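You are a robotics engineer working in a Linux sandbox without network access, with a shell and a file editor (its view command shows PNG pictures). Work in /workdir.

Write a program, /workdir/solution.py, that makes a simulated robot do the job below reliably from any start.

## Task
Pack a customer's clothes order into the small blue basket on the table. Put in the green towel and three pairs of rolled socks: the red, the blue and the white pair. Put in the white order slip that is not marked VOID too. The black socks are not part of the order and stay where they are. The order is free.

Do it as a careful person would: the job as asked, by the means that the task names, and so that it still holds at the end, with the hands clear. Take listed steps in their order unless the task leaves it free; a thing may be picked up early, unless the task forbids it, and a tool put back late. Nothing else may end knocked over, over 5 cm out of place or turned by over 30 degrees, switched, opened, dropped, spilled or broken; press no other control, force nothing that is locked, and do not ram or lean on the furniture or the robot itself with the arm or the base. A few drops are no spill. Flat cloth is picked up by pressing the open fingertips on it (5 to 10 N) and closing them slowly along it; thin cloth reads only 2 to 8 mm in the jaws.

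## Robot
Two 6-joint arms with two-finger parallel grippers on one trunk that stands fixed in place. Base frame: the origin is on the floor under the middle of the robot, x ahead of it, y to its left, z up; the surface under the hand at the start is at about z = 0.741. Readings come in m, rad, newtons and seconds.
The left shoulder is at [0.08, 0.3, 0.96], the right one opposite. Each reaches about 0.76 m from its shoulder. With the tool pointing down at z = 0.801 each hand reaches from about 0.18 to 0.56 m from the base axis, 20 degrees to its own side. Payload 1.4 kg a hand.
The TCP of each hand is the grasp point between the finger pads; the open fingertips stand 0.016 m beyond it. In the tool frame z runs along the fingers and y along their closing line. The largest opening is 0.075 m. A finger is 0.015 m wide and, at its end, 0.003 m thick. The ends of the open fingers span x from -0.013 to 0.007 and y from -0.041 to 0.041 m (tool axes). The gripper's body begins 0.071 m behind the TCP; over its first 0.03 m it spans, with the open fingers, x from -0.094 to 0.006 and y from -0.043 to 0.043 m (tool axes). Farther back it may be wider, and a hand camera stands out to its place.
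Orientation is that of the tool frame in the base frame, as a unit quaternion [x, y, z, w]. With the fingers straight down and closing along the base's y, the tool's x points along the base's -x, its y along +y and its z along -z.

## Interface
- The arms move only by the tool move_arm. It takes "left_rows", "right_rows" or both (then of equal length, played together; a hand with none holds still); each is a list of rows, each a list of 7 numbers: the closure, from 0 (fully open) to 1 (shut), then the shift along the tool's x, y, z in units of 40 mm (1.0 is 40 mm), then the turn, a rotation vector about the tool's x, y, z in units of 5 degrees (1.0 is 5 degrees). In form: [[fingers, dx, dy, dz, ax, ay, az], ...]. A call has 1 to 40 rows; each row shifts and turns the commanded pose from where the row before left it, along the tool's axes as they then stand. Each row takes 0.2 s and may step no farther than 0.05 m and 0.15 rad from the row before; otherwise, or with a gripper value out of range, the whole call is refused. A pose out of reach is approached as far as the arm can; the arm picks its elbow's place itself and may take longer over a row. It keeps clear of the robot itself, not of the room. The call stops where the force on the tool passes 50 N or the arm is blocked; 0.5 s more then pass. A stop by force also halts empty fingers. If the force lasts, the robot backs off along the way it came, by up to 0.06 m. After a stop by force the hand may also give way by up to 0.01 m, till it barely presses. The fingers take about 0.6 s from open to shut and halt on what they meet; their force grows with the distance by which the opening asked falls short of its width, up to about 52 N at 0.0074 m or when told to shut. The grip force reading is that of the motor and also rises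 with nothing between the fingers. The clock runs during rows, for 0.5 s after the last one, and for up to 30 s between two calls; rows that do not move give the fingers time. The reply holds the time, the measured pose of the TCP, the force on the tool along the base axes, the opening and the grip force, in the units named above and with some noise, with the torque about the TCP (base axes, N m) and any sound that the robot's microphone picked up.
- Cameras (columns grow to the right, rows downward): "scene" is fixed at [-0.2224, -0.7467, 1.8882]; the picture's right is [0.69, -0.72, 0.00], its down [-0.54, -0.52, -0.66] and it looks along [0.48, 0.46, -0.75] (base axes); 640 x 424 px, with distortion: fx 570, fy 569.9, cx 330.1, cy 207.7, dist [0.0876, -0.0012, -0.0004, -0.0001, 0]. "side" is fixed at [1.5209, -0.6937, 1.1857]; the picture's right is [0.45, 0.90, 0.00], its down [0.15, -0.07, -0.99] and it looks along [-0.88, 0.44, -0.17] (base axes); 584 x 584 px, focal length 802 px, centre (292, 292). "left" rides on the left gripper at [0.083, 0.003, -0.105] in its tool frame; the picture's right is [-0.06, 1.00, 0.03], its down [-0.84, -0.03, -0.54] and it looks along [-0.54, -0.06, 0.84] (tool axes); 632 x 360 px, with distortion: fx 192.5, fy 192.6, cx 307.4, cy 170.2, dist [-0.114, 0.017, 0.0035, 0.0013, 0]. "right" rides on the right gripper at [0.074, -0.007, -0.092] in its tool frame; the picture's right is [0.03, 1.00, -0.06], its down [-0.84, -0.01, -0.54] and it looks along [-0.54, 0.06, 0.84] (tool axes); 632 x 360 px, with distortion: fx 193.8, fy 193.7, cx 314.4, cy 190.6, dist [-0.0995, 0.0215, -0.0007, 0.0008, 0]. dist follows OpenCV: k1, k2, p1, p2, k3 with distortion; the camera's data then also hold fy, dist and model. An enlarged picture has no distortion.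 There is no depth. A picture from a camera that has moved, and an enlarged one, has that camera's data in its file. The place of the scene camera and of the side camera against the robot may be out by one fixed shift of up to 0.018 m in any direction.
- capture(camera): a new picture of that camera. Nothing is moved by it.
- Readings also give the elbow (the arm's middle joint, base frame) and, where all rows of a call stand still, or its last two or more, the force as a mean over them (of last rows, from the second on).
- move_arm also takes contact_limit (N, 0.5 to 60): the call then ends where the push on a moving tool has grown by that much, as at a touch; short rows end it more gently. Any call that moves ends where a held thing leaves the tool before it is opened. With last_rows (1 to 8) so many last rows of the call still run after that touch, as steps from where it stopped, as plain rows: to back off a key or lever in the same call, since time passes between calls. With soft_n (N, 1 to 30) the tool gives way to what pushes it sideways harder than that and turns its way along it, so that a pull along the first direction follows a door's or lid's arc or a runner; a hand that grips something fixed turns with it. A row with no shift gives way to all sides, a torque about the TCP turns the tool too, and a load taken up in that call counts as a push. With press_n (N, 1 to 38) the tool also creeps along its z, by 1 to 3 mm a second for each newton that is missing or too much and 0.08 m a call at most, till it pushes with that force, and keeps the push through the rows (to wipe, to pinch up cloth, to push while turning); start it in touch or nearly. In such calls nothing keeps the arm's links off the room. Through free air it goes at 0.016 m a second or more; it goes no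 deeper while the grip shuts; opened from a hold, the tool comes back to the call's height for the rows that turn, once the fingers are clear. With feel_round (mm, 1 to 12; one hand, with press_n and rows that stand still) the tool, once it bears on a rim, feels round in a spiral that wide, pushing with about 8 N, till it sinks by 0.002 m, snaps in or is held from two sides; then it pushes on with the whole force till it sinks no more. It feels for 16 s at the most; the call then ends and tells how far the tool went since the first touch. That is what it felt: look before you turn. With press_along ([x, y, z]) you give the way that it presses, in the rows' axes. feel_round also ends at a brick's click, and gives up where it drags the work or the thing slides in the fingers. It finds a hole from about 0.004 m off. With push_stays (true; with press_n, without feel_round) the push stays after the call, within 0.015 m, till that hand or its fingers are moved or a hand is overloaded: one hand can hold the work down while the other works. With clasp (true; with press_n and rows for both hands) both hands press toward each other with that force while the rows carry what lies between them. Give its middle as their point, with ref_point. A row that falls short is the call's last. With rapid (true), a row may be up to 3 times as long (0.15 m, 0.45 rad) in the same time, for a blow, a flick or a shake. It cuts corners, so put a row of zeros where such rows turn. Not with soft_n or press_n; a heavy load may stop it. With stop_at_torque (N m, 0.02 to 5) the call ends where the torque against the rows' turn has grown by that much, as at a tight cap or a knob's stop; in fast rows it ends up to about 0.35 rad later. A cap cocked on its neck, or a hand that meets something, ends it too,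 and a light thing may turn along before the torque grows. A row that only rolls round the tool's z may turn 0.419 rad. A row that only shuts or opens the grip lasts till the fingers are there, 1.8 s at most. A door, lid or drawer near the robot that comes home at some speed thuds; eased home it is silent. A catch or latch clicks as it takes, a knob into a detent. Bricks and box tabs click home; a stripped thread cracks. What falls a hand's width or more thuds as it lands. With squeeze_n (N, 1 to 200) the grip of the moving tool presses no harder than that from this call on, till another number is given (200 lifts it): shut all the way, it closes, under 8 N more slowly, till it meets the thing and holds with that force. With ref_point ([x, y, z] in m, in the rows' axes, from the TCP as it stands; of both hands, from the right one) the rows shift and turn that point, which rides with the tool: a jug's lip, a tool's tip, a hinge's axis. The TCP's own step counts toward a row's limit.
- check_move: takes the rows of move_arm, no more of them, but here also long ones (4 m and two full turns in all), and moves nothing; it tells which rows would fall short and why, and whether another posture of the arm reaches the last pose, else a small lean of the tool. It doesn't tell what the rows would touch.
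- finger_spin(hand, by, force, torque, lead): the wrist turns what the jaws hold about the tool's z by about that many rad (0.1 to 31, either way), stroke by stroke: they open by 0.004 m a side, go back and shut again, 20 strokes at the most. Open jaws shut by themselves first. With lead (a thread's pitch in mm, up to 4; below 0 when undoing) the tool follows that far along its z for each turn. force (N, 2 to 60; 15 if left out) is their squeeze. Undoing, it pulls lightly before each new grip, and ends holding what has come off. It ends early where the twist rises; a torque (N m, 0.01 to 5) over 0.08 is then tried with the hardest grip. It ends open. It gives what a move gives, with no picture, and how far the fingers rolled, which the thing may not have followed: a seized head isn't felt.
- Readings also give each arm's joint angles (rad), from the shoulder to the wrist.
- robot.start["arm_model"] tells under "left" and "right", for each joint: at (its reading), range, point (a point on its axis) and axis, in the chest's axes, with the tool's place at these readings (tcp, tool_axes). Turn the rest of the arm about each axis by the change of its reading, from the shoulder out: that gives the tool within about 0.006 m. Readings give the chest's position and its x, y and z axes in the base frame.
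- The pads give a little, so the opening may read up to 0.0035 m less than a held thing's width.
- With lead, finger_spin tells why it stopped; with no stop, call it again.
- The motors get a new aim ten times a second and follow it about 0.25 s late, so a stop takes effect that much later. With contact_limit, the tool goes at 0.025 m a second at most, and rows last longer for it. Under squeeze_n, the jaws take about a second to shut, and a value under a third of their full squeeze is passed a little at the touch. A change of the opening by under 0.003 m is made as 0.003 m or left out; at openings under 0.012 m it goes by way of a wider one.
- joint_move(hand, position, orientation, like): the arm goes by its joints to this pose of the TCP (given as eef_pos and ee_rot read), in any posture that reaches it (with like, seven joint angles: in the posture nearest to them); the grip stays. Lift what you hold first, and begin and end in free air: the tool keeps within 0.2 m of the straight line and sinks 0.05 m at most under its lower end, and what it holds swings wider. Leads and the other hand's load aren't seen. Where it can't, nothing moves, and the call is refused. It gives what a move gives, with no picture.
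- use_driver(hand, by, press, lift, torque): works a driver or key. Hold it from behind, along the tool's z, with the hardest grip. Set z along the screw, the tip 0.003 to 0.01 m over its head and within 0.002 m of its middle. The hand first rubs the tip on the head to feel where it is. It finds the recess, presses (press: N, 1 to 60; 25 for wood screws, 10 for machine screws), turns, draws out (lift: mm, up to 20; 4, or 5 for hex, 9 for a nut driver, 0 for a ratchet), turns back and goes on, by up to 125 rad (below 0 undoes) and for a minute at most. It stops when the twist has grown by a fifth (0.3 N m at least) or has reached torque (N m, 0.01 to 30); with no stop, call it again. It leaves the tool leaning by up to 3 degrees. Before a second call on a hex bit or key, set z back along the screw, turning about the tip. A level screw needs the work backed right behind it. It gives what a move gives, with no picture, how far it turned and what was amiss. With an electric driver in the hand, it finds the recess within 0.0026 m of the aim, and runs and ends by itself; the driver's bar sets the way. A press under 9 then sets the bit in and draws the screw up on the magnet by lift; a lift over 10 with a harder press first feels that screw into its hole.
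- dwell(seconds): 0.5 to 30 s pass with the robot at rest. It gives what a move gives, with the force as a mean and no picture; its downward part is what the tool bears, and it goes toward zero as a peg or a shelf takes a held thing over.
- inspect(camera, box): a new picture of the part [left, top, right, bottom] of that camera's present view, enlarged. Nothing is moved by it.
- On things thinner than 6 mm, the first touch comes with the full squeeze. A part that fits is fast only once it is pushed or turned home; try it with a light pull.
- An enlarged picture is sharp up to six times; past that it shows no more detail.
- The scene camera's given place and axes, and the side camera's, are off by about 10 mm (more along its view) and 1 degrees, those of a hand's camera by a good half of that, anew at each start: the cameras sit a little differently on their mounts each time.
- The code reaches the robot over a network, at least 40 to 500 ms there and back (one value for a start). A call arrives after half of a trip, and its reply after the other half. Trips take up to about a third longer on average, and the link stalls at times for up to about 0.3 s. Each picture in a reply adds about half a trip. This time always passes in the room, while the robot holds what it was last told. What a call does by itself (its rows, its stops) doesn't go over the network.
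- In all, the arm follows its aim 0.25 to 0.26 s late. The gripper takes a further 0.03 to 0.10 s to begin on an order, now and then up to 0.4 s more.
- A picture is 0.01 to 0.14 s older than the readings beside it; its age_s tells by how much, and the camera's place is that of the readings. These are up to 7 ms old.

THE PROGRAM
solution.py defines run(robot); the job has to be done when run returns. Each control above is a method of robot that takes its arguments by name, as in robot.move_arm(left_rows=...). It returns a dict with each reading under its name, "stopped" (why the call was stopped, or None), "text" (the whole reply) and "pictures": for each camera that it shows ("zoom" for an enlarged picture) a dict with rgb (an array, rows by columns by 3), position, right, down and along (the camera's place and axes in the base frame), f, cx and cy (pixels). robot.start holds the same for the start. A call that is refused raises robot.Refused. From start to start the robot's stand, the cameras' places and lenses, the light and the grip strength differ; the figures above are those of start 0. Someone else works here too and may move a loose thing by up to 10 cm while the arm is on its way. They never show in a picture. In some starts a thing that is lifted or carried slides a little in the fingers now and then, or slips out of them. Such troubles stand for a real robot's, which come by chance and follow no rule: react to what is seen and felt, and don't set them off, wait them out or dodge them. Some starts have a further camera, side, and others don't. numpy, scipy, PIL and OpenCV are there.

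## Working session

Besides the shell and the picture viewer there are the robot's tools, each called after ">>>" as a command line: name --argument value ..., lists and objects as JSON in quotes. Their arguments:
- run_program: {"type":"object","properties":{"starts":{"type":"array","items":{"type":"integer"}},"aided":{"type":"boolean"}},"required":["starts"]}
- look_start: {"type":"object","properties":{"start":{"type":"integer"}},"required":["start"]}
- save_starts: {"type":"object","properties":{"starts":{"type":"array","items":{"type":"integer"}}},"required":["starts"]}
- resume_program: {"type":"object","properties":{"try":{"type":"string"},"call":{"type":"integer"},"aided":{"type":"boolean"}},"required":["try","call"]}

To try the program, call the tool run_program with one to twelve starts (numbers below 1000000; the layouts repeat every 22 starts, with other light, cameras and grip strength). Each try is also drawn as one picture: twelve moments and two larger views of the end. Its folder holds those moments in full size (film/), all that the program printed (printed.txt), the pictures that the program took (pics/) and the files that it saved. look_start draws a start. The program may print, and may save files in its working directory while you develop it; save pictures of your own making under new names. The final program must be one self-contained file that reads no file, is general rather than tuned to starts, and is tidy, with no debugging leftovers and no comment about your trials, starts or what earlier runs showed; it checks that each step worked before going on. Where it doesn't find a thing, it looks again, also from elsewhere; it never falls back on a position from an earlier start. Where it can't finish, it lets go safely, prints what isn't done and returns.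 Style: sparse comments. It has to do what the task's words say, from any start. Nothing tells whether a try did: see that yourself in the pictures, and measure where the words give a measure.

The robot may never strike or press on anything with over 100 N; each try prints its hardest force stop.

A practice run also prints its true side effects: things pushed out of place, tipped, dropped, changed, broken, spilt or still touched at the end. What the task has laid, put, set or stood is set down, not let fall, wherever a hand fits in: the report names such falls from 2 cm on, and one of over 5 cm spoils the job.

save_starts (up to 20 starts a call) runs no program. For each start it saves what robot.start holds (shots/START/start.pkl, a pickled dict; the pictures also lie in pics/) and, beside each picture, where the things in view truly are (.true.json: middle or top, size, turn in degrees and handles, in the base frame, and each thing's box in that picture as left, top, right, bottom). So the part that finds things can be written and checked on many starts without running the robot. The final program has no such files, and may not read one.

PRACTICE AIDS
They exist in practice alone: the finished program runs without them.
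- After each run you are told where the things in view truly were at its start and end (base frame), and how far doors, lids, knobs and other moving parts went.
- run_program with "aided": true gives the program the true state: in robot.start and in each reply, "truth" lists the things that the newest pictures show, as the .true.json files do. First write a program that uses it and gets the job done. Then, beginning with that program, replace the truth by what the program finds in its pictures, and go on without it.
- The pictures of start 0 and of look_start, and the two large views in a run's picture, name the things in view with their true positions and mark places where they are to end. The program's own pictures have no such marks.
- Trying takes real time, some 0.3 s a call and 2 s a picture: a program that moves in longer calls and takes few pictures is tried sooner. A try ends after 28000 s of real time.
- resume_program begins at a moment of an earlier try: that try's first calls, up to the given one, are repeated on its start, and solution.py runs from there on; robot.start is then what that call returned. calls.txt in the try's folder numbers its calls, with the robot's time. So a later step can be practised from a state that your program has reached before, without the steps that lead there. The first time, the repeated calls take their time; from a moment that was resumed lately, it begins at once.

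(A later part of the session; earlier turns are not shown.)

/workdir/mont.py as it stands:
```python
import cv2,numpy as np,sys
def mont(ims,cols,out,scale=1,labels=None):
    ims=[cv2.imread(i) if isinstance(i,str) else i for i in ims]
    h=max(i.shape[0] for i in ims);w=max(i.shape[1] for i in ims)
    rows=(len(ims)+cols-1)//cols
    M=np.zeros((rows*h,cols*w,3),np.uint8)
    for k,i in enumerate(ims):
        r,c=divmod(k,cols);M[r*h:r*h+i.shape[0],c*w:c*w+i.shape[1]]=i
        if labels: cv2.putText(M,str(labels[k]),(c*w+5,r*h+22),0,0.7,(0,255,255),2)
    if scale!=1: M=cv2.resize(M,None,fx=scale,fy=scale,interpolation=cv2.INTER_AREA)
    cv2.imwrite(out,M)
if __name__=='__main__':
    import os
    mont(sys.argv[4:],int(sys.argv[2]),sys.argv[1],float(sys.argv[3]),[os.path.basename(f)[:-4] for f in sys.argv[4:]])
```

View /workdir/v/s0.png

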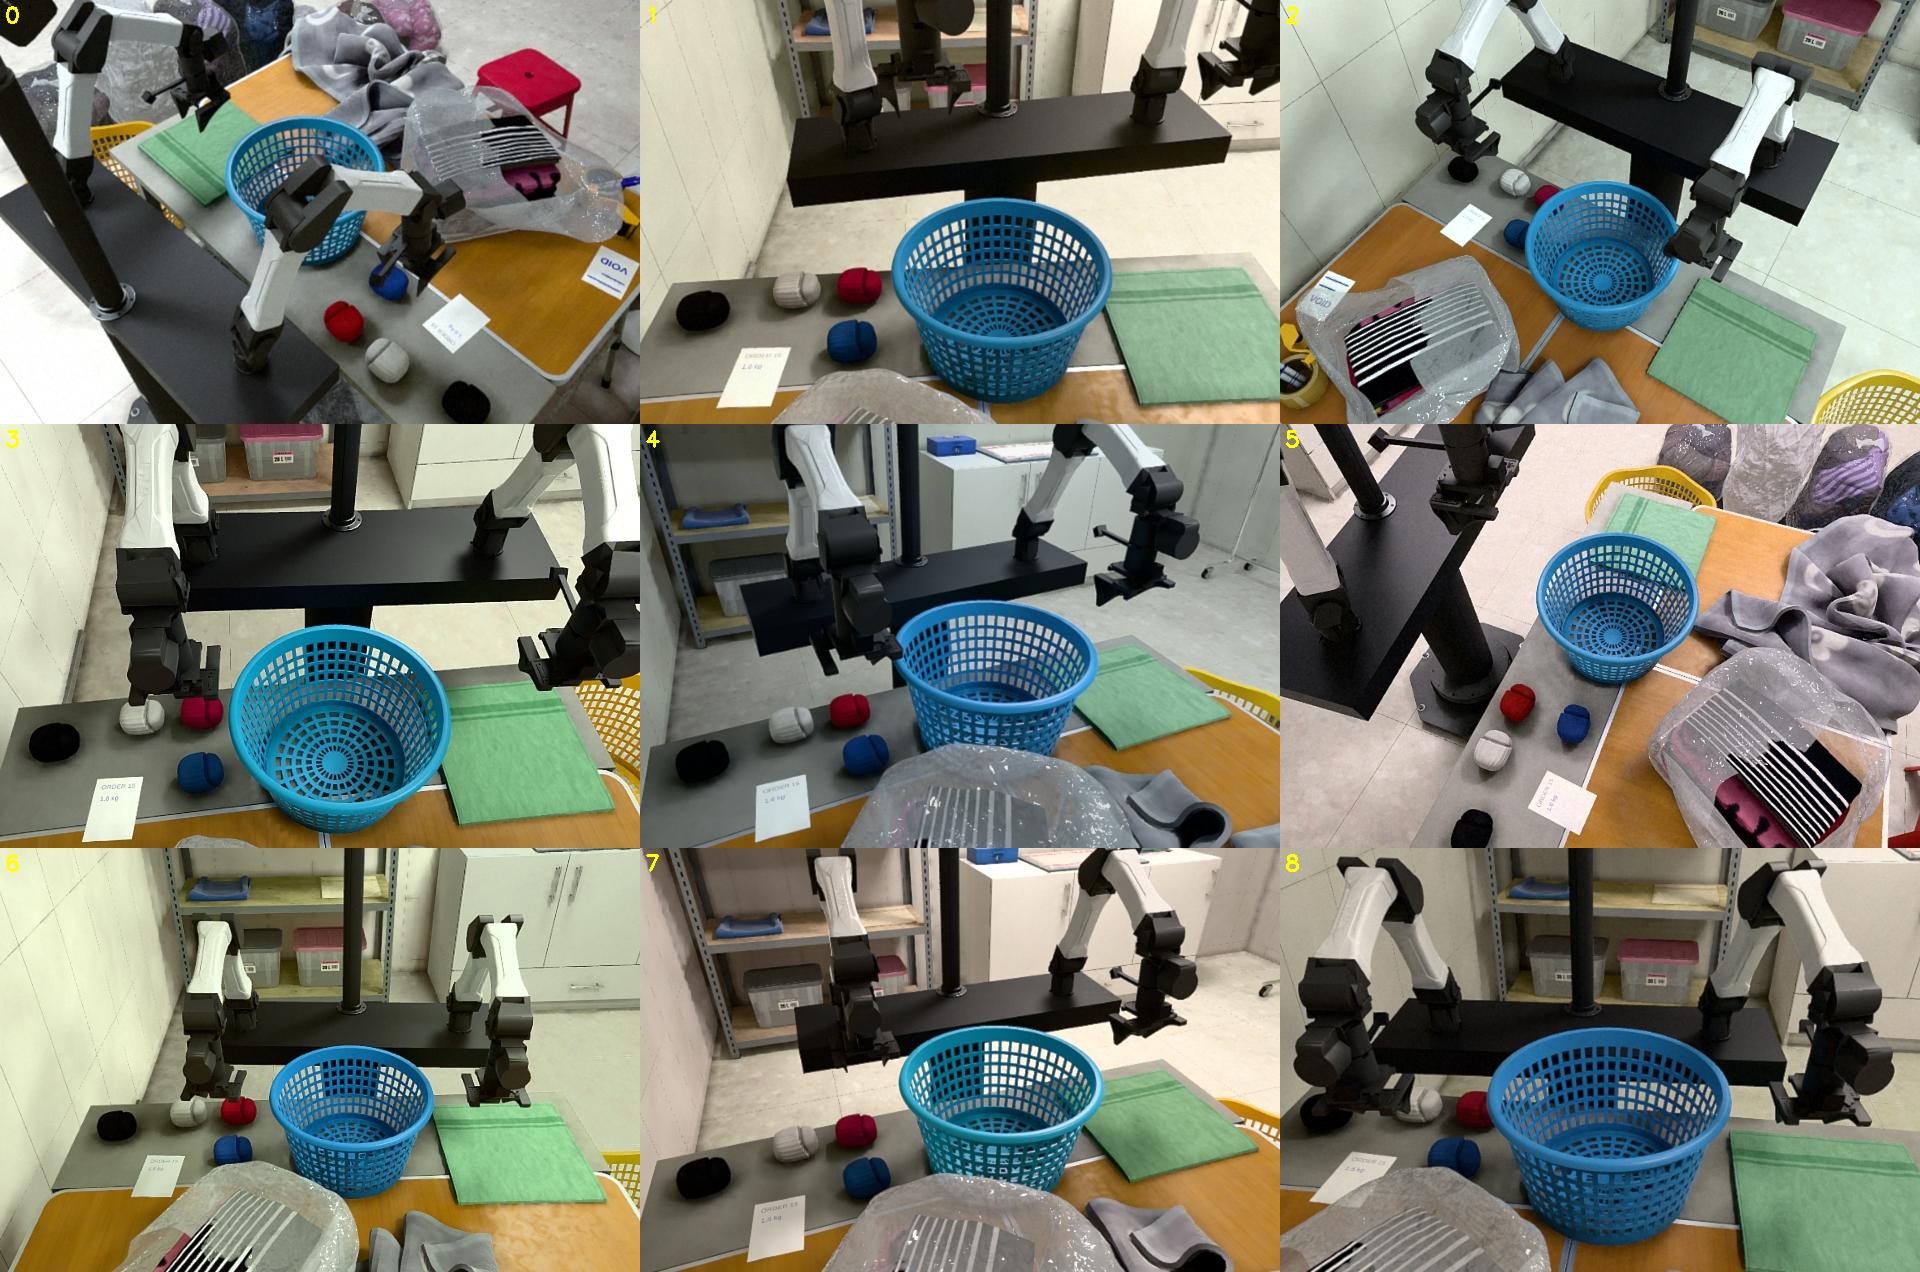

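View /workdir/v/s1.png

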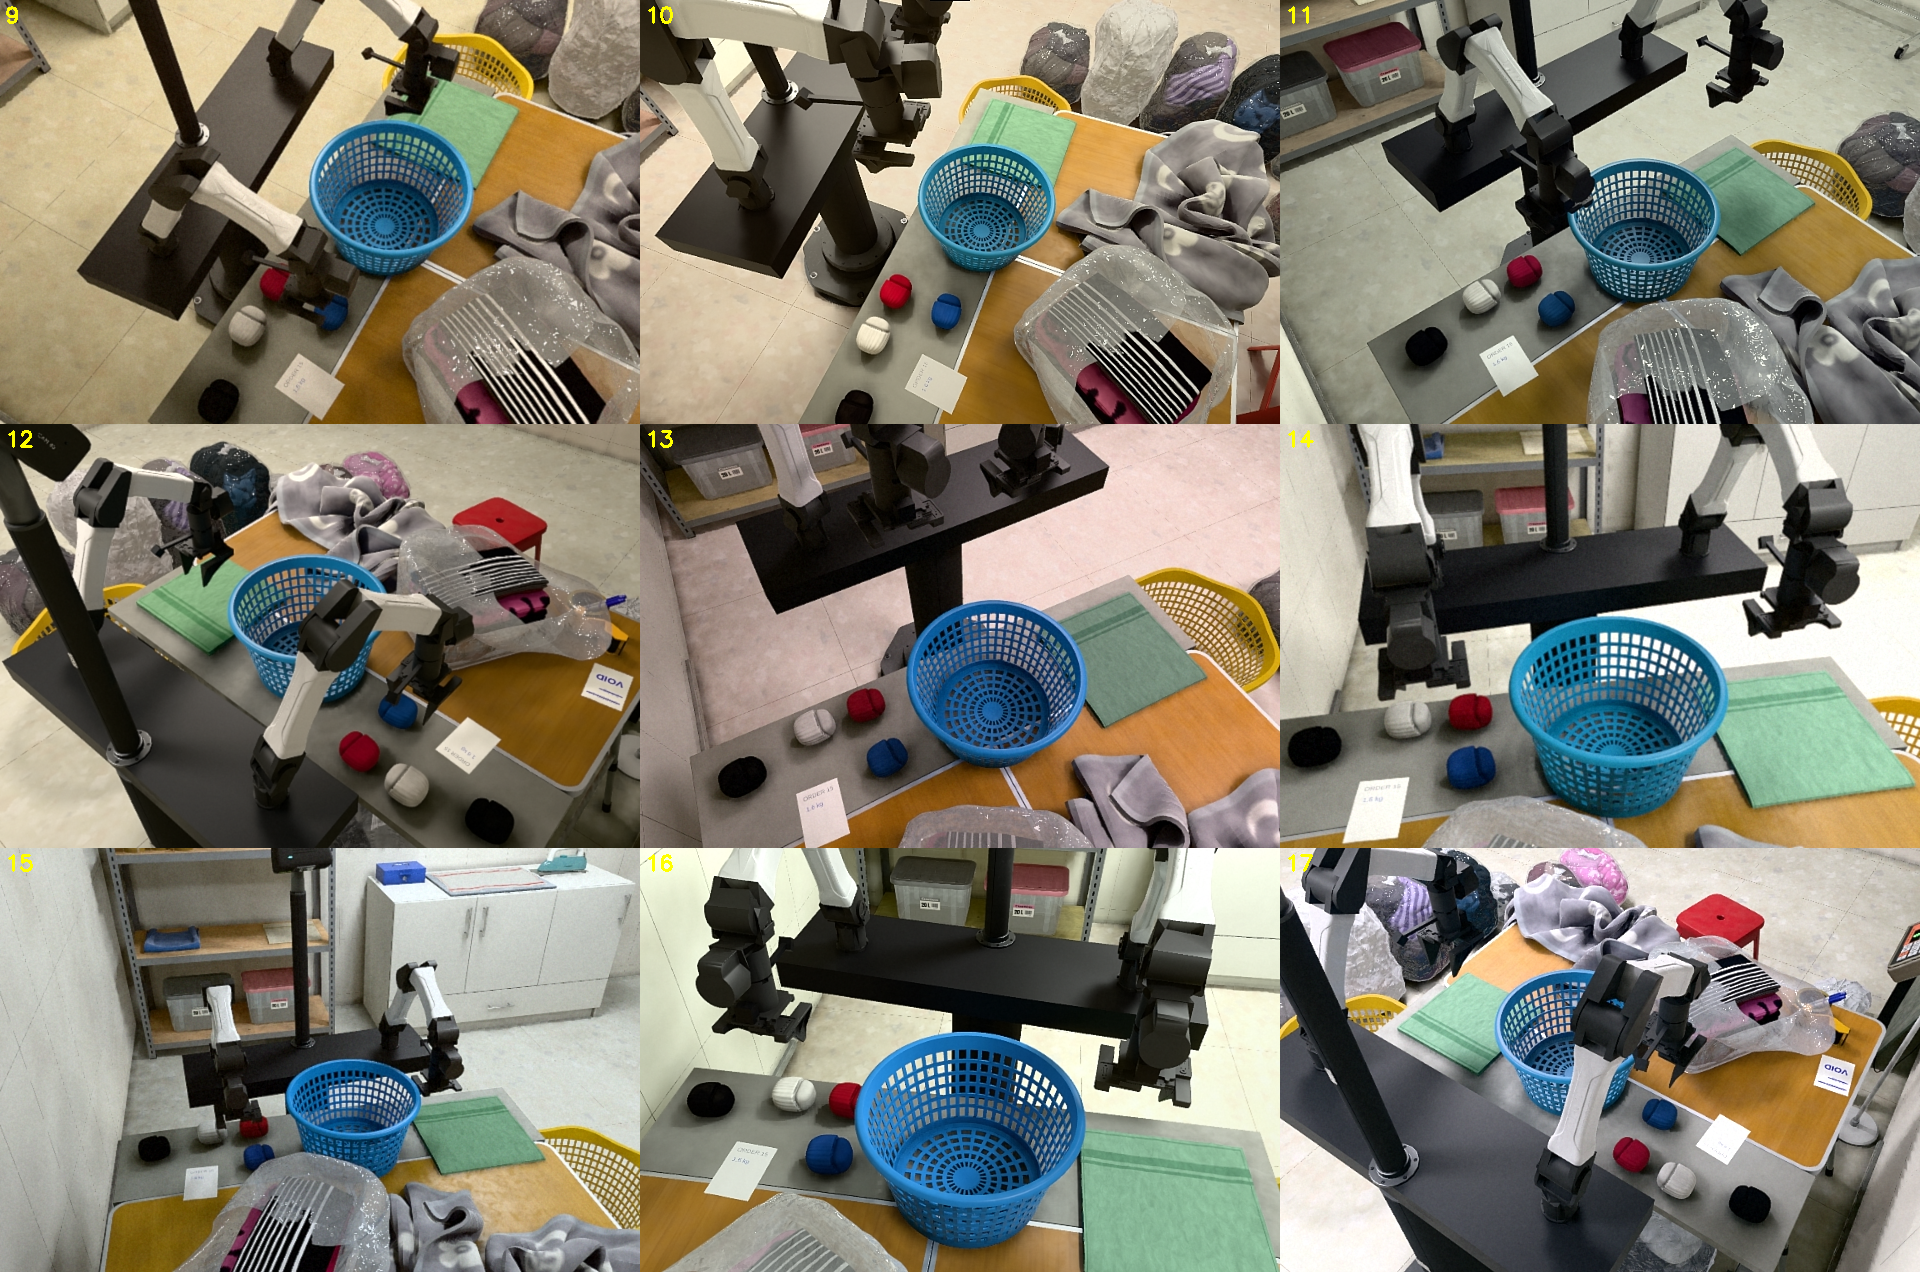

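```bash
cd /workdir; cat > tr.py <<'E'
import json,glob,numpy as np
def truth(i):
    T={}
    for f in glob.glob(f'shots/{i}/pics/*.true.json'):
        for t in json.load(open(f))['things']: T[(t['name'],tuple(t['centre']))]=t
    return list(T.values())
if __name__=='__main__':
  for i in range(40):
    T=truth(i);s=str(i)
    for t in sorted(T,key=lambda t:(t['name'],t['centre'][1])):
        s+=' %s%s'%(t['name'].split()[-1][:2],t['centre'] if 'socks' not in t['name'] else t['centre'][:2])
        if 'size' in t: s+=str(t['size'])+str(t['foot_top_z'])
    print(s.replace(', ',','))
E
python3 tr.py
```

```text
0 to[0.456,0.305,0.747] sl[0.46,-0.52,0.742] so[0.306,-0.64] so[0.273,-0.469] so[0.427,-0.35] so[0.279,-0.343] ba[0.441,-0.075,0.843][0.371,0.365,0.205][0.741,0.946]
1 to[0.462,0.249,0.661] sl[0.43,-0.493,0.657] so[0.264,-0.439] so[0.408,-0.339] so[0.275,-0.325] ba[0.432,-0.092,0.75][0.339,0.334,0.187][0.656,0.843]
2 to[0.464,0.43,0.667] sl[0.506,-0.317,0.662] so[0.372,-0.433] so[0.334,-0.28] so[0.334,-0.165] so[0.468,-0.165] ba[0.468,0.085,0.758][0.348,0.343,0.193][0.662,0.854]
3 ba[0.837,-0.252,0.749] tr[0.812,-0.248,0.76] to[0.426,0.29,0.667] sl[0.511,-0.444,0.663] so[0.385,-0.567] so[0.338,-0.417] so[0.332,-0.304] so[0.464,-0.296] ba[0.45,-0.05,0.762][0.363,0.358,0.201][0.662,0.863] sc[0.827,-0.229,0.798]
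4 ba[0.824,-0.305,0.769] jo[0.808,-0.295,0.753] ju[0.804,-0.308,0.726] tr[0.8,-0.298,0.782] ve[0.827,-0.299,0.807] to[0.478,0.301,0.686] sl[0.467,-0.457,0.681] so[0.323,-0.565] so[0.295,-0.407] so[0.439,-0.301] so[0.304,-0.291] ba[0.457,-0.048,0.784][0.375,0.37,0.207][0.681,0.888] sc[0.817,-0.28,0.821]
5 to[0.545,0.281,0.658] sl[0.525,-0.441,0.654] so[0.362,-0.391] so[0.501,-0.292] so[0.372,-0.281] ba[0.521,-0.051,0.746][0.334,0.329,0.185][0.653,0.838]
6 to[0.418,0.373,0.746] sl[0.523,-0.44,0.741] so[0.386,-0.577] so[0.332,-0.412] so[0.323,-0.287] so[0.469,-0.276] ba[0.45,-0.003,0.84][0.359,0.354,0.199][0.74,0.939]
7 to[0.499,0.299,0.73] sl[0.545,-0.506,0.725] so[0.401,-0.631] so[0.359,-0.466] so[0.359,-0.342] so[0.504,-0.342] ba[0.504,-0.073,0.831][0.383,0.378,0.212][0.725,0.937]
8 ba[0.821,-0.193,0.843] jo[0.803,-0.183,0.826] ju[0.799,-0.197,0.795] to[0.804,-0.189,0.762] tr[0.794,-0.186,0.858] ve[0.824,-0.187,0.885] to[0.43,0.468,0.75] sl[0.43,-0.367,0.745] so[0.274,-0.487] so[0.241,-0.314] so[0.397,-0.195] so[0.248,-0.186] ba[0.413,0.083,0.851][0.387,0.381,0.214][0.744,0.958] sc[0.813,-0.166,0.901]
9 to[0.529,0.39,0.748] sl[0.488,-0.433,0.743] so[0.328,-0.544] so[0.304,-0.372] so[0.464,-0.262] so[0.317,-0.246] ba[0.493,0.012,0.846][0.376,0.371,0.208][0.742,0.95]
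10 to[0.546,0.208,0.646] sl[0.513,-0.513,0.642] so[0.352,-0.461] so[0.492,-0.363] so[0.363,-0.35] ba[0.516,-0.123,0.729][0.315,0.31,0.174][0.641,0.816]
11 to[0.545,0.223,0.677] sl[0.526,-0.519,0.673] so[0.384,-0.623] so[0.358,-0.468] so[0.5,-0.365] so[0.368,-0.354] ba[0.521,-0.118,0.766][0.339,0.334,0.187][0.672,0.859]
12 to[0.455,0.32,0.748] sl[0.48,-0.515,0.743] so[0.327,-0.641] so[0.289,-0.468] so[0.442,-0.344] so[0.292,-0.34] ba[0.45,-0.065,0.85][0.389,0.383,0.215][0.742,0.957]
13 to[0.529,0.229,0.648] sl[0.542,-0.498,0.644] so[0.377,-0.455] so[0.511,-0.349] so[0.381,-0.344] ba[0.52,-0.106,0.738][0.341,0.336,0.188][0.643,0.832]
14 ba[0.832,-0.262,0.776] jo[0.816,-0.253,0.76] ju[0.812,-0.265,0.733] tr[0.808,-0.255,0.789] ve[0.835,-0.256,0.814] to[0.483,0.343,0.693] sl[0.475,-0.416,0.688] so[0.331,-0.524] so[0.303,-0.367] so[0.447,-0.259] so[0.311,-0.25] ba[0.464,-0.006,0.786][0.354,0.349,0.196][0.688,0.883] sc[0.825,-0.238,0.828]
15 to[0.496,0.411,0.767] sl[0.487,-0.431,0.761] so[0.328,-0.551] so[0.296,-0.376] so[0.456,-0.257] so[0.305,-0.247] ba[0.474,0.024,0.868][0.389,0.383,0.215][0.761,0.976]
16 to[0.437,0.397,0.675] sl[0.546,-0.347,0.67] so[0.423,-0.475] so[0.371,-0.325] so[0.36,-0.21] so[0.495,-0.198] ba[0.472,0.053,0.77][0.361,0.356,0.2][0.67,0.87]
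17 ba[0.821,-0.28,0.749] jo[0.804,-0.273,0.734] ju[0.801,-0.285,0.708] tr[0.796,-0.276,0.762] ve[0.823,-0.275,0.786] to[0.44,0.282,0.669] sl[0.485,-0.455,0.665] so[0.353,-0.57] so[0.314,-0.419] so[0.314,-0.306] so[0.446,-0.305] ba[0.445,-0.059,0.764][0.362,0.357,0.2][0.664,0.865] sc[0.812,-0.258,0.8]
18 ba[0.825,-0.249,0.749] jo[0.808,-0.241,0.731] ju[0.805,-0.253,0.704] tr[0.799,-0.244,0.759] ve[0.826,-0.243,0.783] to[0.428,0.311,0.665] sl[0.489,-0.431,0.66] so[0.359,-0.55] so[0.317,-0.399] so[0.314,-0.284] so[0.448,-0.281] ba[0.441,-0.032,0.759][0.358,0.352,0.198][0.66,0.857] sc[0.815,-0.225,0.797]
19 to[0.466,0.276,0.656] sl[0.555,-0.449,0.652] so[0.384,-0.424] so[0.377,-0.312] so[0.508,-0.303] ba[0.492,-0.059,0.748][0.349,0.344,0.193][0.651,0.844]
20 ba[0.829,-0.225,0.778] jo[0.811,-0.215,0.759] ju[0.808,-0.228,0.731] tr[0.803,-0.218,0.787] ve[0.83,-0.218,0.812] to[0.432,0.355,0.691] sl[0.482,-0.405,0.686] so[0.347,-0.525] so[0.306,-0.369] so[0.305,-0.252] so[0.442,-0.251] ba[0.44,0.004,0.786][0.362,0.357,0.2][0.686,0.886] sc[0.819,-0.2,0.827]
21 to[0.456,0.381,0.737] sl[0.507,-0.425,0.732] so[0.364,-0.551] so[0.321,-0.386] so[0.32,-0.262] so[0.465,-0.261] ba[0.463,0.009,0.84][0.394,0.388,0.218][0.731,0.949]
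22 to[0.456,0.305,0.747] sl[0.46,-0.52,0.742] so[0.306,-0.64] so[0.273,-0.469] so[0.427,-0.35] so[0.279,-0.343] ba[0.441,-0.075,0.843][0.371,0.365,0.205][0.741,0.946]
23 to[0.462,0.249,0.661] sl[0.43,-0.493,0.657] so[0.264,-0.439] so[0.408,-0.339] so[0.275,-0.325] ba[0.432,-0.092,0.75][0.339,0.334,0.187][0.656,0.843]
24 to[0.464,0.43,0.667] sl[0.506,-0.317,0.662] so[0.372,-0.433] so[0.334,-0.28] so[0.334,-0.165] so[0.468,-0.165] ba[0.468,0.085,0.758][0.348,0.343,0.193][0.662,0.854]
25 ba[0.837,-0.252,0.749] tr[0.812,-0.248,0.76] to[0.426,0.29,0.667] sl[0.511,-0.444,0.663] so[0.385,-0.567] so[0.338,-0.417] so[0.332,-0.304] so[0.464,-0.296] ba[0.45,-0.05,0.762][0.363,0.358,0.201][0.662,0.863] sc[0.827,-0.229,0.798]
26 ba[0.824,-0.305,0.769] jo[0.808,-0.295,0.753] ju[0.804,-0.308,0.726] tr[0.8,-0.298,0.782] ve[0.827,-0.299,0.807] to[0.478,0.301,0.686] sl[0.467,-0.457,0.681] so[0.323,-0.565] so[0.295,-0.407] so[0.439,-0.301] so[0.304,-0.291] ba[0.457,-0.048,0.784][0.375,0.37,0.207][0.681,0.888] sc[0.817,-0.28,0.821]
27 to[0.545,0.281,0.658] sl[0.525,-0.441,0.654] so[0.362,-0.391] so[0.501,-0.292] so[0.372,-0.281] ba[0.521,-0.051,0.746][0.334,0.329,0.185][0.653,0.838]
28 to[0.418,0.373,0.746] sl[0.523,-0.44,0.741] so[0.386,-0.577] so[0.332,-0.412] so[0.323,-0.287] so[0.469,-0.276] ba[0.45,-0.003,0.84][0.359,0.354,0.199][0.74,0.939]
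29 to[0.499,0.299,0.73] sl[0.545,-0.506,0.725] so[0.401,-0.631] so[0.359,-0.466] so[0.359,-0.342] so[0.504,-0.342] ba[0.504,-0.073,0.831][0.383,0.378,0.212][0.725,0.937]
30 ba[0.821,-0.193,0.843] jo[0.803,-0.183,0.826] ju[0.799,-0.197,0.795] to[0.804,-0.189,0.762] tr[0.794,-0.186,0.858] ve[0.824,-0.187,0.885] to[0.43,0.468,0.75] sl[0.43,-0.367,0.745] so[0.274,-0.487] so[0.241,-0.314] so[0.397,-0.195] so[0.248,-0.186] ba[0.413,0.083,0.851][0.387,0.381,0.214][0.744,0.958] sc[0.813,-0.166,0.901]
31 to[0.529,0.39,0.748] sl[0.488,-0.433,0.743] so[0.328,-0.544] so[0.304,-0.372] so[0.464,-0.262] so[0.317,-0.246] ba[0.493,0.012,0.846][0.376,0.371,0.208][0.742,0.95]
32 to[0.546,0.209,0.646] sl[0.514,-0.513,0.642] so[0.352,-0.461] so[0.492,-0.363] so[0.363,-0.35] ba[0.516,-0.123,0.729][0.315,0.31,0.174][0.641,0.816]
33 to[0.545,0.223,0.677] sl[0.526,-0.519,0.673] so[0.384,-0.623] so[0.358,-0.468] so[0.5,-0.365] so[0.368,-0.354] ba[0.521,-0.118,0.766][0.339,0.334,0.187][0.672,0.859]
34 to[0.455,0.32,0.748] sl[0.48,-0.515,0.743] so[0.327,-0.641] so[0.289,-0.468] so[0.442,-0.344] so[0.292,-0.34] ba[0.45,-0.065,0.85][0.389,0.383,0.215][0.742,0.957]
35 to[0.529,0.229,0.648] sl[0.542,-0.498,0.644] so[0.377,-0.455] so[0.511,-0.349] so[0.381,-0.344] ba[0.52,-0.106,0.738][0.341,0.336,0.188][0.643,0.832]
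36 ba[0.832,-0.262,0.776] jo[0.816,-0.253,0.76] ju[0.812,-0.265,0.733] tr[0.808,-0.255,0.789] ve[0.835,-0.256,0.814] to[0.483,0.343,0.693] sl[0.475,-0.416,0.688] so[0.331,-0.524] so[0.303,-0.367] so[0.447,-0.259] so[0.311,-0.25] ba[0.464,-0.006,0.786][0.354,0.349,0.196][0.688,0.883] sc[0.825,-0.238,0.828]
37 to[0.496,0.411,0.767] sl[0.487,-0.431,0.761] so[0.328,-0.551] so[0.296,-0.376] so[0.456,-0.257] so[0.305,-0.247] ba[0.474,0.024,0.868][0.389,0.383,0.215][0.761,0.976]
38 to[0.437,0.397,0.675] sl[0.546,-0.347,0.67] so[0.423,-0.475] so[0.371,-0.325] so[0.36,-0.21] so[0.495,-0.198] ba[0.472,0.053,0.77][0.361,0.356,0.2][0.67,0.87]
39 ba[0.821,-0.28,0.749] jo[0.804,-0.273,0.734] ju[0.801,-0.285,0.708] tr[0.796,-0.276,0.762] ve[0.823,-0.275,0.786] to[0.44,0.282,0.669] sl[0.485,-0.455,0.665] so[0.353,-0.57] so[0.314,-0.419] so[0.314,-0.306] so[0.446,-0.305] ba[0.445,-0.059,0.764][0.362,0.357,0.2][0.664,0.865] sc[0.812,-0.258,0.8]
```

```bash
cd /workdir; python3 -c "
from mont import *
r=[1,2,3,5,8,10]
mont([f'shots/{i}/pics/000_{c}.png' for i in r for c in ('right','left')],3,'v/h.png',1,[i for i in r for c in (0,1)])
from tr import *
for i in range(22):
    T=truth(i)
    for t in T:
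        if t['name']=='order slip':
            c=np.array(t['corners']);s='%d slip %.3f %.3f r %.3f'%(i,np.linalg.norm(c[0]-c[1]),np.linalg.norm(c[1]-c[2]),np.hypot(t['centre'][0]-.06,t['centre'][1]+.3))
    for t in T:
        if t['name']=='green towel':
            c=np.array(t['corners']);s+=' towel %.3f %.3f'%(np.linalg.norm(c[0]-c[1]),np.linalg.norm(c[1]-c[2]))+str(np.array(t['own_corners'])[:,0])+str(t['lies_open'])
    for t in T:
        if t['name']=='small basket': s+=' rL %.3f rR %.3f'%(np.hypot(t['centre'][0]-.06,t['centre'][1]-.3),np.hypot(t['centre'][0]-.06,t['centre'][1]+.3));z=t['foot_top_z'][0]
    for t in T:
        if 'socks' in t['name']: s+=' %.3f'%(t['top_z']-z)
    print(s)
"
```

```text
0 slip 0.127 0.090 r 0.457 towel 0.317 0.316[0.294 0.31  0.311 0.294]0.53 rL 0.535 rR 0.442 0.054 0.054 0.054 0.054
1 slip 0.115 0.081 r 0.417 towel 0.284 0.284[0.31  0.338 0.339 0.31 ]0.53 rL 0.540 rR 0.426 0.048 0.048 0.048
2 slip 0.115 0.081 r 0.446 towel 0.288 0.287[0.324 0.325 0.325 0.325]0.53 rL 0.461 rR 0.561 0.049 0.049 0.049 0.049
3 slip 0.114 0.080 r 0.473 towel 0.283 0.283[0.297 0.281 0.281 0.297]0.53 rL 0.524 rR 0.463 0.048 0.048 0.048 0.048
4 slip 0.116 0.082 r 0.436 towel 0.291 0.291[0.327 0.348 0.348 0.327]0.53 rL 0.528 rR 0.470 0.049 0.049 0.049 0.049
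5 slip 0.111 0.078 r 0.486 towel 0.278 0.277[0.399 0.423 0.423 0.399]0.53 rL 0.579 rR 0.524 0.047 0.047 0.047
6 slip 0.126 0.089 r 0.484 towel 0.315 0.315[0.277 0.255 0.255 0.278]0.53 rL 0.494 rR 0.490 0.054 0.054 0.054 0.054
7 slip 0.124 0.087 r 0.527 towel 0.309 0.309[0.349 0.349 0.349 0.349]0.53 rL 0.580 rR 0.499 0.052 0.052 0.052 0.052
8 slip 0.128 0.091 r 0.376 towel 0.321 0.320[0.266 0.284 0.284 0.266]0.53 rL 0.414 rR 0.521 0.055 0.055 0.055 0.055
9 slip 0.127 0.089 r 0.448 towel 0.317 0.316[0.359 0.393 0.393 0.36 ]0.53 rL 0.520 rR 0.534 0.054 0.054 0.054 0.054
10 slip 0.111 0.079 r 0.501 towel 0.277 0.276[0.398 0.426 0.426 0.398]0.53 rL 0.622 rR 0.489 0.047 0.047 0.047
11 slip 0.114 0.080 r 0.515 towel 0.285 0.284[0.395 0.419 0.419 0.395]0.53 rL 0.622 rR 0.496 0.048 0.048 0.048 0.048
12 slip 0.129 0.091 r 0.472 towel 0.321 0.320[0.295 0.304 0.304 0.295]0.53 rL 0.534 rR 0.455 0.055 0.055 0.055 0.055
13 slip 0.112 0.078 r 0.521 towel 0.279 0.279[0.388 0.399 0.399 0.389]0.53 rL 0.614 rR 0.499 0.048 0.048 0.048
14 slip 0.117 0.083 r 0.431 towel 0.292 0.292[0.332 0.352 0.352 0.332]0.53 rL 0.507 rR 0.500 0.049 0.049 0.049 0.049
15 slip 0.129 0.092 r 0.447 towel 0.324 0.323[0.328 0.35  0.35  0.329]0.53 rL 0.498 rR 0.526 0.055 0.055 0.055 0.055
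16 slip 0.116 0.081 r 0.488 towel 0.289 0.288[0.311 0.285 0.285 0.311]0.53 rL 0.480 rR 0.543 0.049 0.049 0.049 0.049
17 slip 0.113 0.080 r 0.452 towel 0.284 0.283[0.303 0.302 0.302 0.303]0.53 rL 0.526 rR 0.454 0.048 0.048 0.048 0.048
18 slip 0.115 0.081 r 0.449 towel 0.286 0.286[0.293 0.286 0.286 0.294]0.53 rL 0.505 rR 0.466 0.048 0.048 0.048 0.048
19 slip 0.113 0.079 r 0.517 towel 0.281 0.280[0.34  0.321 0.322 0.34 ]0.53 rL 0.562 rR 0.495 0.048 0.048 0.048
20 slip 0.117 0.082 r 0.435 towel 0.293 0.292[0.292 0.289 0.289 0.292]0.53 rL 0.482 rR 0.487 0.049 0.049 0.049 0.049
21 slip 0.123 0.088 r 0.464 towel 0.310 0.310[0.306 0.304 0.304 0.306]0.53 rL 0.497 rR 0.508 0.053 0.053 0.053 0.053
```

View /workdir/v/h.png

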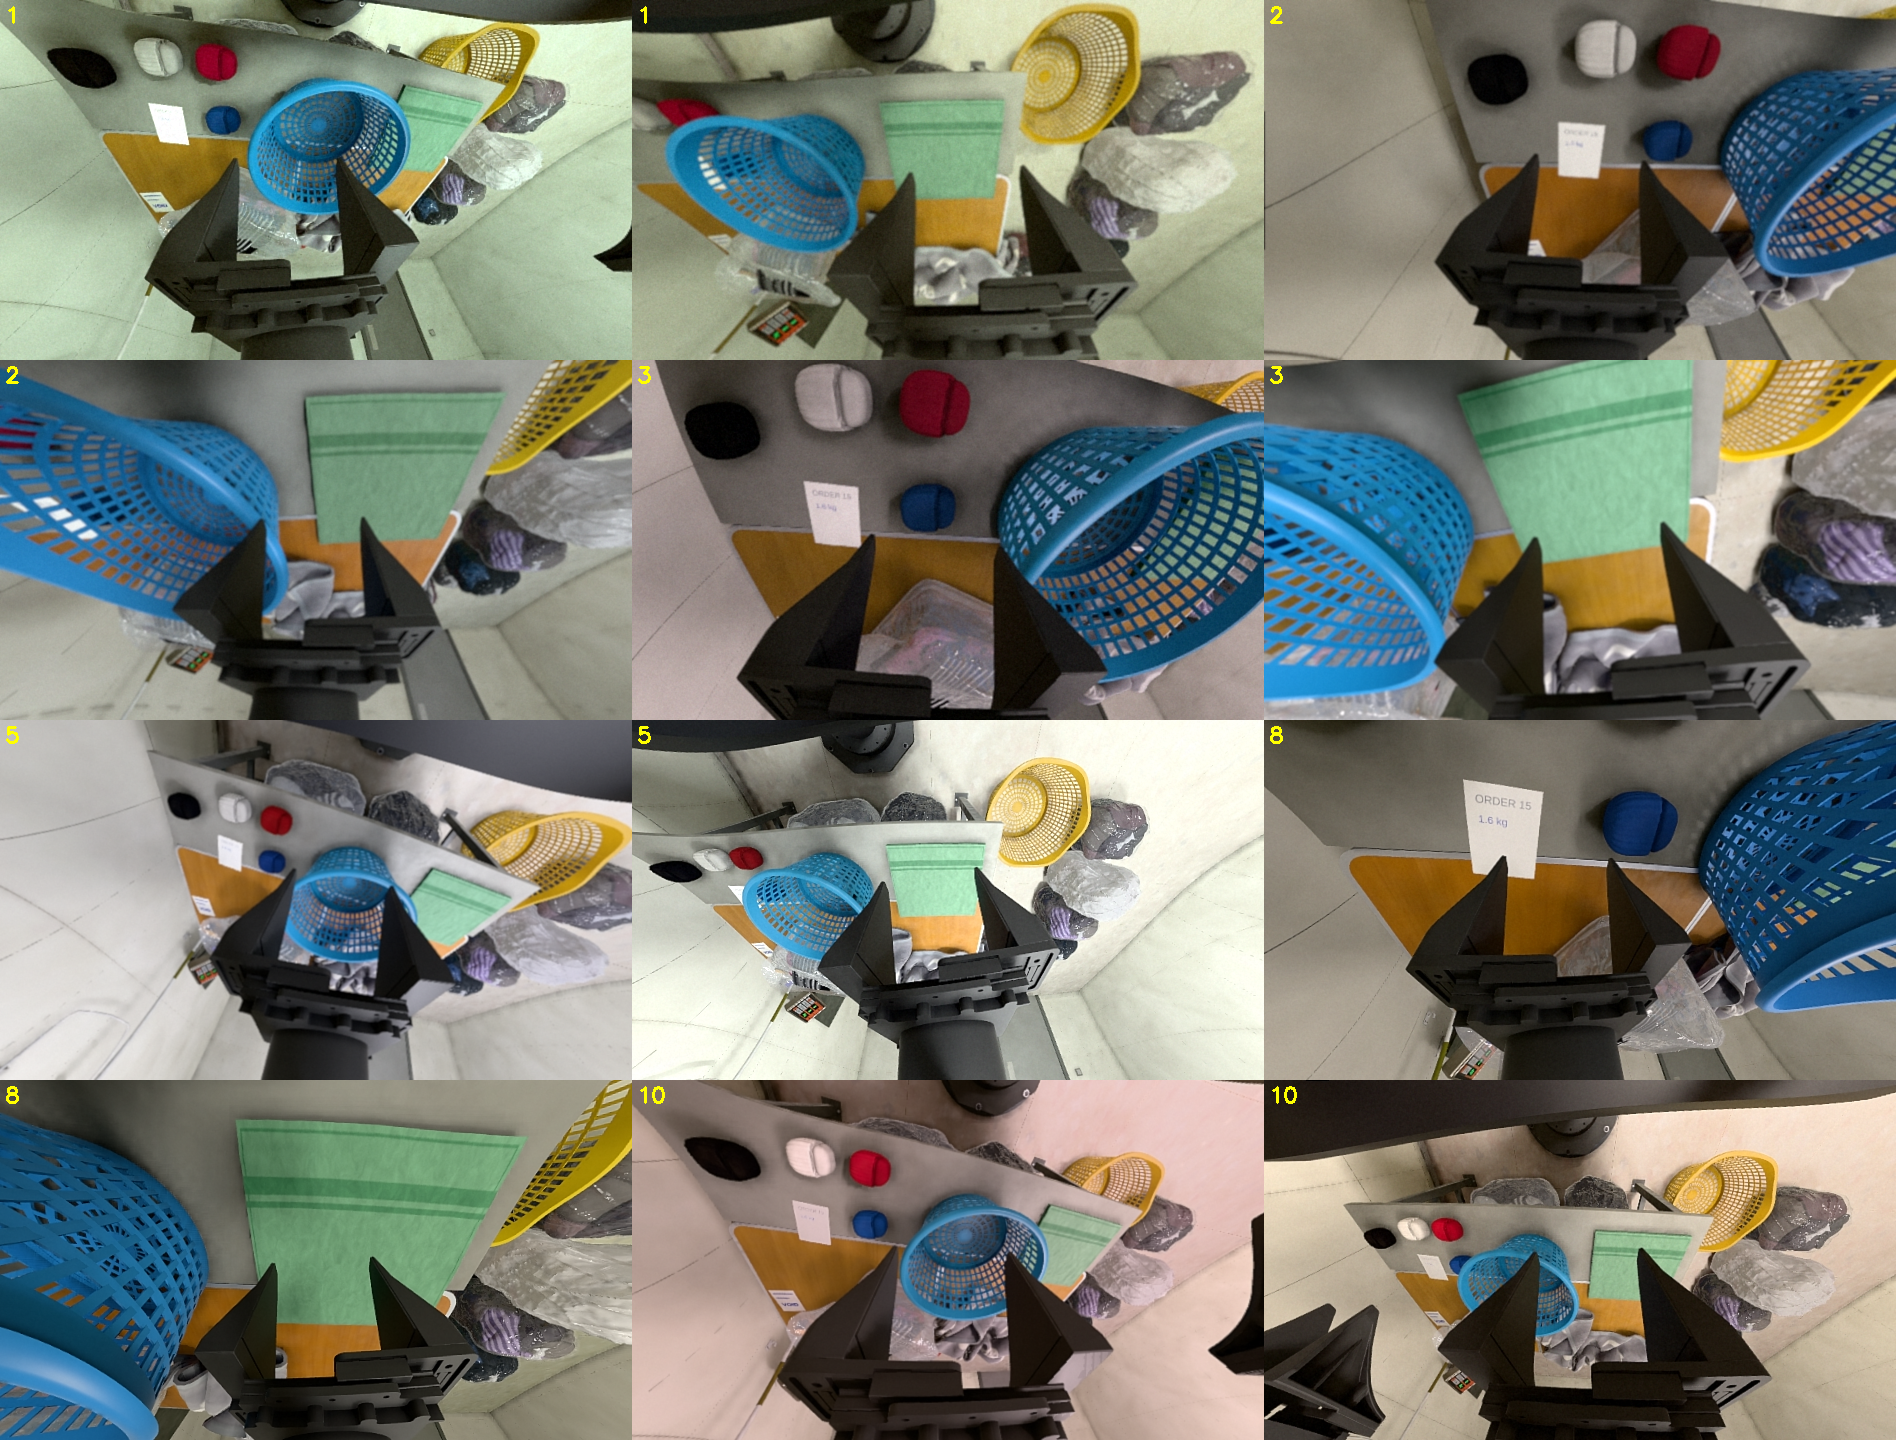

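```bash
cd /workdir; cat > lib0.py <<'E'
import numpy as np, cv2, pickle
from scipy.spatial.transform import Rotation as Rot
np.set_printoptions(precision=4,suppress=True,linewidth=200)
DOWN=np.diag([-1.,1.,-1.])
def ori(yaw=0,tilt=0,az=None):
    # yaw of the hand, lean of the fingers toward azimuth az (degrees)
    az=yaw if az is None else az
    a=np.radians(az)
    return Rot.from_rotvec(np.radians(tilt)*np.array([np.sin(a),-np.cos(a),0])).as_matrix()@Rot.from_euler('z',yaw,degrees=True).as_matrix()@DOWN
class Arm:
    def __init__(s,robot,h):
        s.r=robot;s.h=h;s.read(robot.start);s.cp,s.cR=s.p.copy(),s.R.copy();s.g=float(np.clip(1-s.w/0.075,0,1))
        if robot.start[h+'_gripper_force']>8: s.g=1.
    def read(s,o):
        s.o=o;h=s.h;s.p=np.array(o[h+'_eef_pos']);s.R=Rot.from_quat(o[h+'_ee_rot']).as_matrix();s.w=o[h+'_gripper_width'];s.F=np.array(o[h+'_ft_force'])
    def log(s,tag):
        o=s.o;h=s.h
        print(tag,'t',o['time_s'],'p',s.p,'err',s.p-s.cp,'rerr',np.degrees(Rot.from_matrix(s.R@s.cR.T).as_rotvec()).round(1),'F',s.F,'M',o[h+'_moment'],'w',s.w,'gf',o[h+'_gripper_force'],'stop',o['stopped'],list(o.get('pictures',{})))
    def rows(s,rows,tag='',**k):
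        o=s.r.move_arm(**{s.h+'_rows':[[float(x) for x in r] for r in rows]},**k);s.read(o);s.g=rows[-1][0];s.log(tag)
        if o['stopped'] or 'press_n' in k:
            s.cp,s.cR=s.p.copy(),s.R.copy()
        print('   |',' / '.join(l for l in o['text'].split('\n') if not l.startswith(('left_','right_','chest','time_s')))[:600])
        return o
    def go(s,p,R=None,g=None,step=0.03,hold=0,tag='go',**k):
        R=s.cR if R is None else R;g=s.g if g is None else g;p=np.array(p,float)
        rv=Rot.from_matrix(s.cR.T@R).as_rotvec();d=p-s.cp
        n=int(min(40-hold,max(1,np.ceil(np.linalg.norm(d)/step),np.ceil(np.linalg.norm(rv)/0.1))))
        rows=[];C=s.cR
        for i in range(n):
            rows.append([g,*(C.T@d/n/0.04),*(np.degrees(rv)/n/5)]);C=C@Rot.from_rotvec(rv/n).as_matrix()
        rows+=[[g,0,0,0,0,0,0]]*hold
        s.cp,s.cR=p,R
        return s.rows(rows,tag,**k)
def things(o,name): return [t for t in o['truth'] if t['name']==name] if isinstance(o['truth'],list) else [t for t in o['truth']['things'] if t['name']==name]
E
cat > e1.py <<'E'
def run(robot):
    a=Arm(robot,'right');S=robot.start
    print(type(S['truth']))
    sl=things(S,'order slip')[0];c=np.array(sl['centre']);z=c[2]
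    k=np.array(sl['corners']);u=k[1]-k[0];u/=np.linalg.norm(u)
    if u[0]<0:u=-u
    yaw=np.degrees(np.arctan2(u[1],u[0]));print(yaw)
    p=c-0.02*u
    o=a.go(p+[0,0,0.12],ori(yaw),g=0.25,hold=2)
    print(o['text']);print(o.keys())
    a.go(a.cp,hold=2)
    a.go(p+[0,0,0.045],hold=2)
    a.go(p+[0,0,-0.005],step=0.005,contact_limit=6)
    a.rows([[0.25,0,0,0,0,0,0]]*3,'still')
    a.rows([[0.25,0,0,0,0,0,0]]*8,'press',press_n=7)
    o=a.rows([[g,0,0,0,0,0,0] for g in np.linspace(0.25,1,16)]+[[1,0,0,0,0,0,0]]*2,'pinch',press_n=7)
    print(things(o,'order slip'))
    o=a.go(a.cp+[0,0,0.05],step=0.01,hold=2)
    print(things(o,'order slip'))
    o=a.go(a.cp+[0,0,0.08],hold=2)
    print(things(o,'order slip'))
    robot.capture(camera='side')
    b=Arm(robot,'left')
    t=things(S,'green towel')[0];c=np.array(t['centre'])
    b.go(c+[0,0,0.05],ori(0),hold=2)
    b.go(c+[0,0,-0.01],step=0.005,contact_limit=6)
    b.rows([[0,0,0,0,0,0,0]]*8,'press',press_n=8)
    o=b.rows([[g,0,0,0,0,0,0] for g in np.linspace(0,1,16)]+[[1,0,0,0,0,0,0]]*2,'pinch',press_n=8)
    o=b.go(b.cp+[0,0,0.06],step=0.01,hold=2)
    print(things(o,'green towel'))
    o=b.go(b.cp+[0,0,0.2],ori(0,20),step=0.02,hold=2)
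    print(things(o,'green towel'))
    o=b.go(b.cp+[0,0,0.25],ori(0,70),step=0.02,hold=2)
    print(things(o,'green towel'))
    robot.capture(camera='side')
E
cat lib0.py e1.py > solution.py
```

```text
(no output)
```

>>> run_program --starts '[0]' --aided true

```text
start 0: the program ran to its end; ended at 44 s after 18 calls; force stops 0; side effects: towel green is still touched; picture: runs/003_start0/film.png
truly, at the start (base frame, m): order slip middle [0.46, -0.52, 0.742], its own corners [[0.518, -0.572, 0.741], [0.528, -0.483, 0.741], [0.403, -0.468, 0.741], [0.392, -0.557, 0.741]], 100% lying open; small basket middle [0.441, -0.075, 0.843], turned 87.0 degrees; green towel middle [0.456, 0.305, 0.747], its own corners [[0.294, 0.154, 0.744], [0.31, 0.471, 0.744], [0.311, 0.471, 0.75], [0.294, 0.154, 0.75]], 53% lying open; rolled socks middle [0.279, -0.343, 0.767]; rolled socks middle [0.427, -0.35, 0.767]; rolled socks middle [0.273, -0.469, 0.767]; rolled socks middle [0.306, -0.64, 0.767]
truly, at the end (base frame, m): order slip middle [0.458, -0.547, 0.742], its own corners [[0.516, -0.598, 0.741], [0.525, -0.508, 0.741], [0.399, -0.497, 0.741], [0.39, -0.586, 0.741]], 100% lying open; small basket middle [0.441, -0.075, 0.843], turned 87.0 degrees; green towel middle [0.49, 0.303, 1.154], its own corners [[0.488, 0.294, 1.013], [0.494, 0.305, 1.015], [0.467, 0.323, 1.019], [0.489, 0.276, 1.035]], 10% lying open; rolled socks middle [0.279, -0.343, 0.767]; rolled socks middle [0.427, -0.35, 0.767]; rolled socks middle [0.273, -0.469, 0.767]; rolled socks middle [0.306, -0.64, 0.767]; folded jumper middle [0.823, -0.35, 0.791]; folded joggers middle [0.828, -0.336, 0.821]; folded pyjama trousers middle [0.818, -0.339, 0.853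]; clear plastic bag middle [0.845, -0.346, 0.839]; crossed-out slip middle [0.823, -0.706, 0.742], its own corners [[0.89, -0.745, 0.741], [0.882, -0.655, 0.741], [0.756, -0.666, 0.741], [0.763, -0.756, 0.741]], 100% lying open; folded pyjama top middle [0.828, -0.343, 0.759]; striped scarf middle [0.837, -0.32, 0.896], its own corners [[0.668, -0.316, 0.868], [0.76, -0.17, 0.859], [0.76, -0.168, 0.875], [0.663, -0.315, 0.891]], 26% lying open; folded vest middle [0.848, -0.34, 0.88]
.8 -0.3  1.3] M [0.0, 0.08, 0.03] w 0.075 gf 0.0 stop stopped in row 12 (left hand): the force on the tool changed by as much as was asked; the commanded pose now lies on the row's line, as far along as the tool got []
   | left joints allow a turn about the tool's z of: [2.094, -2.094] / stopped in row 12 (left hand): the force on the tool changed by as much as was asked; the commanded pose now lies on the row's line, as far along as the tool got
press t 28.8 p [0.4602 0.3027 0.7631] err [ 0.0003  0.0001 -0.003 ] rerr [ 0.  -0.1  0. ] F [-1.4 -0.8  8. ] M [0.02, -0.01, 0.04] w 0.075 gf 0.0 stop None []
   | left joints allow a turn about the tool's z of: [2.094, -2.094]
pinch t 33.5 p [0.4638 0.3026 0.7623] err [ 0.0036 -0.0001 -0.0008] rerr [ 0.  -0.3  0. ] F [-3.4 -0.5 10.4] M [-0.02, -0.04, 0.02] w 0.0093 gf 50.3 stop None []
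   | left joints allow a turn about the tool's z of: [2.094, -2.094]
go t 36.3 p [0.4572 0.3022 0.7889] err [-0.0066 -0.0004 -0.0334] rerr [-0.   1.4 -0.1] F [ 4.1 -0.1 -3.2] M [0.03, -0.02, -0.01] w 0.009 gf 48.8 stop None []
   | left joints allow a turn about the tool's z of: [2.094, -2.094]
[{'name': 'green towel', 'centre': [0.455, 0.306, 0.752], 'corners': [[0.331, 0.457, 0.75], [0.317, 0.164, 0.744], [0.593, 0.163, 0.744], [0.607, 0.438, 0.744]], 'top_z': 0.797, 'own_corners': [[0.317, 0.164, 0.744], [0.331, 0.456, 0.744], [0.331, 0.457, 0.75], [0.317, 0.165, 0.75]], 'lies_open': 0.4}]
go t 39.6 p [0.4606 0.303  0.9889] err [-0.0032  0.0004 -0.0334] rerr [0.  2.1 0. ] F [ 0.8  0.3 -1.5] M [-0.01, -0.01, -0.02] w 0.009 gf 47.9 stop None []
   | left joints allow a turn about the tool's z of: [2.094, -2.094]
[{'name': 'green towel', 'centre': [0.465, 0.306, 0.896], 'corners': [[0.34, 0.281, 0.9], [0.575, 0.269, 0.931], [0.58, 0.292, 0.927], [0.359, 0.342, 0.859]], 'top_z': 1.006, 'own_corners': [[0.41, 0.317, 0.776], [0.398, 0.34, 0.779], [0.397, 0.361, 0.793], [0.408, 0.307, 0.792]], 'lies_open': 0.11}]
go t 43.4 p [0.4649 0.3022 1.2321] err [ 0.0011 -0.0004 -0.0402] rerr [0.3 3.5 0. ] F [-0.4  0.7 -2.3] M [-0.01, 0.09, -0.07] w 0.009 gf 47.7 stop None []
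   | left joints allow a turn about the tool's z of: [2.094, -2.094]
[{'name': 'green towel', 'centre': [0.491, 0.303, 1.155], 'corners': [[0.381, 0.285, 1.108], [0.512, 0.214, 1.181], [0.579, 0.289, 1.235], [0.479, 0.381, 1.133]], 'top_z': 1.273, 'own_corners': [[0.492, 0.295, 1.014], [0.498, 0.305, 1.015], [0.471, 0.323, 1.019], [0.492, 0.275, 1.035]], 'lies_open': 0.1}]
```

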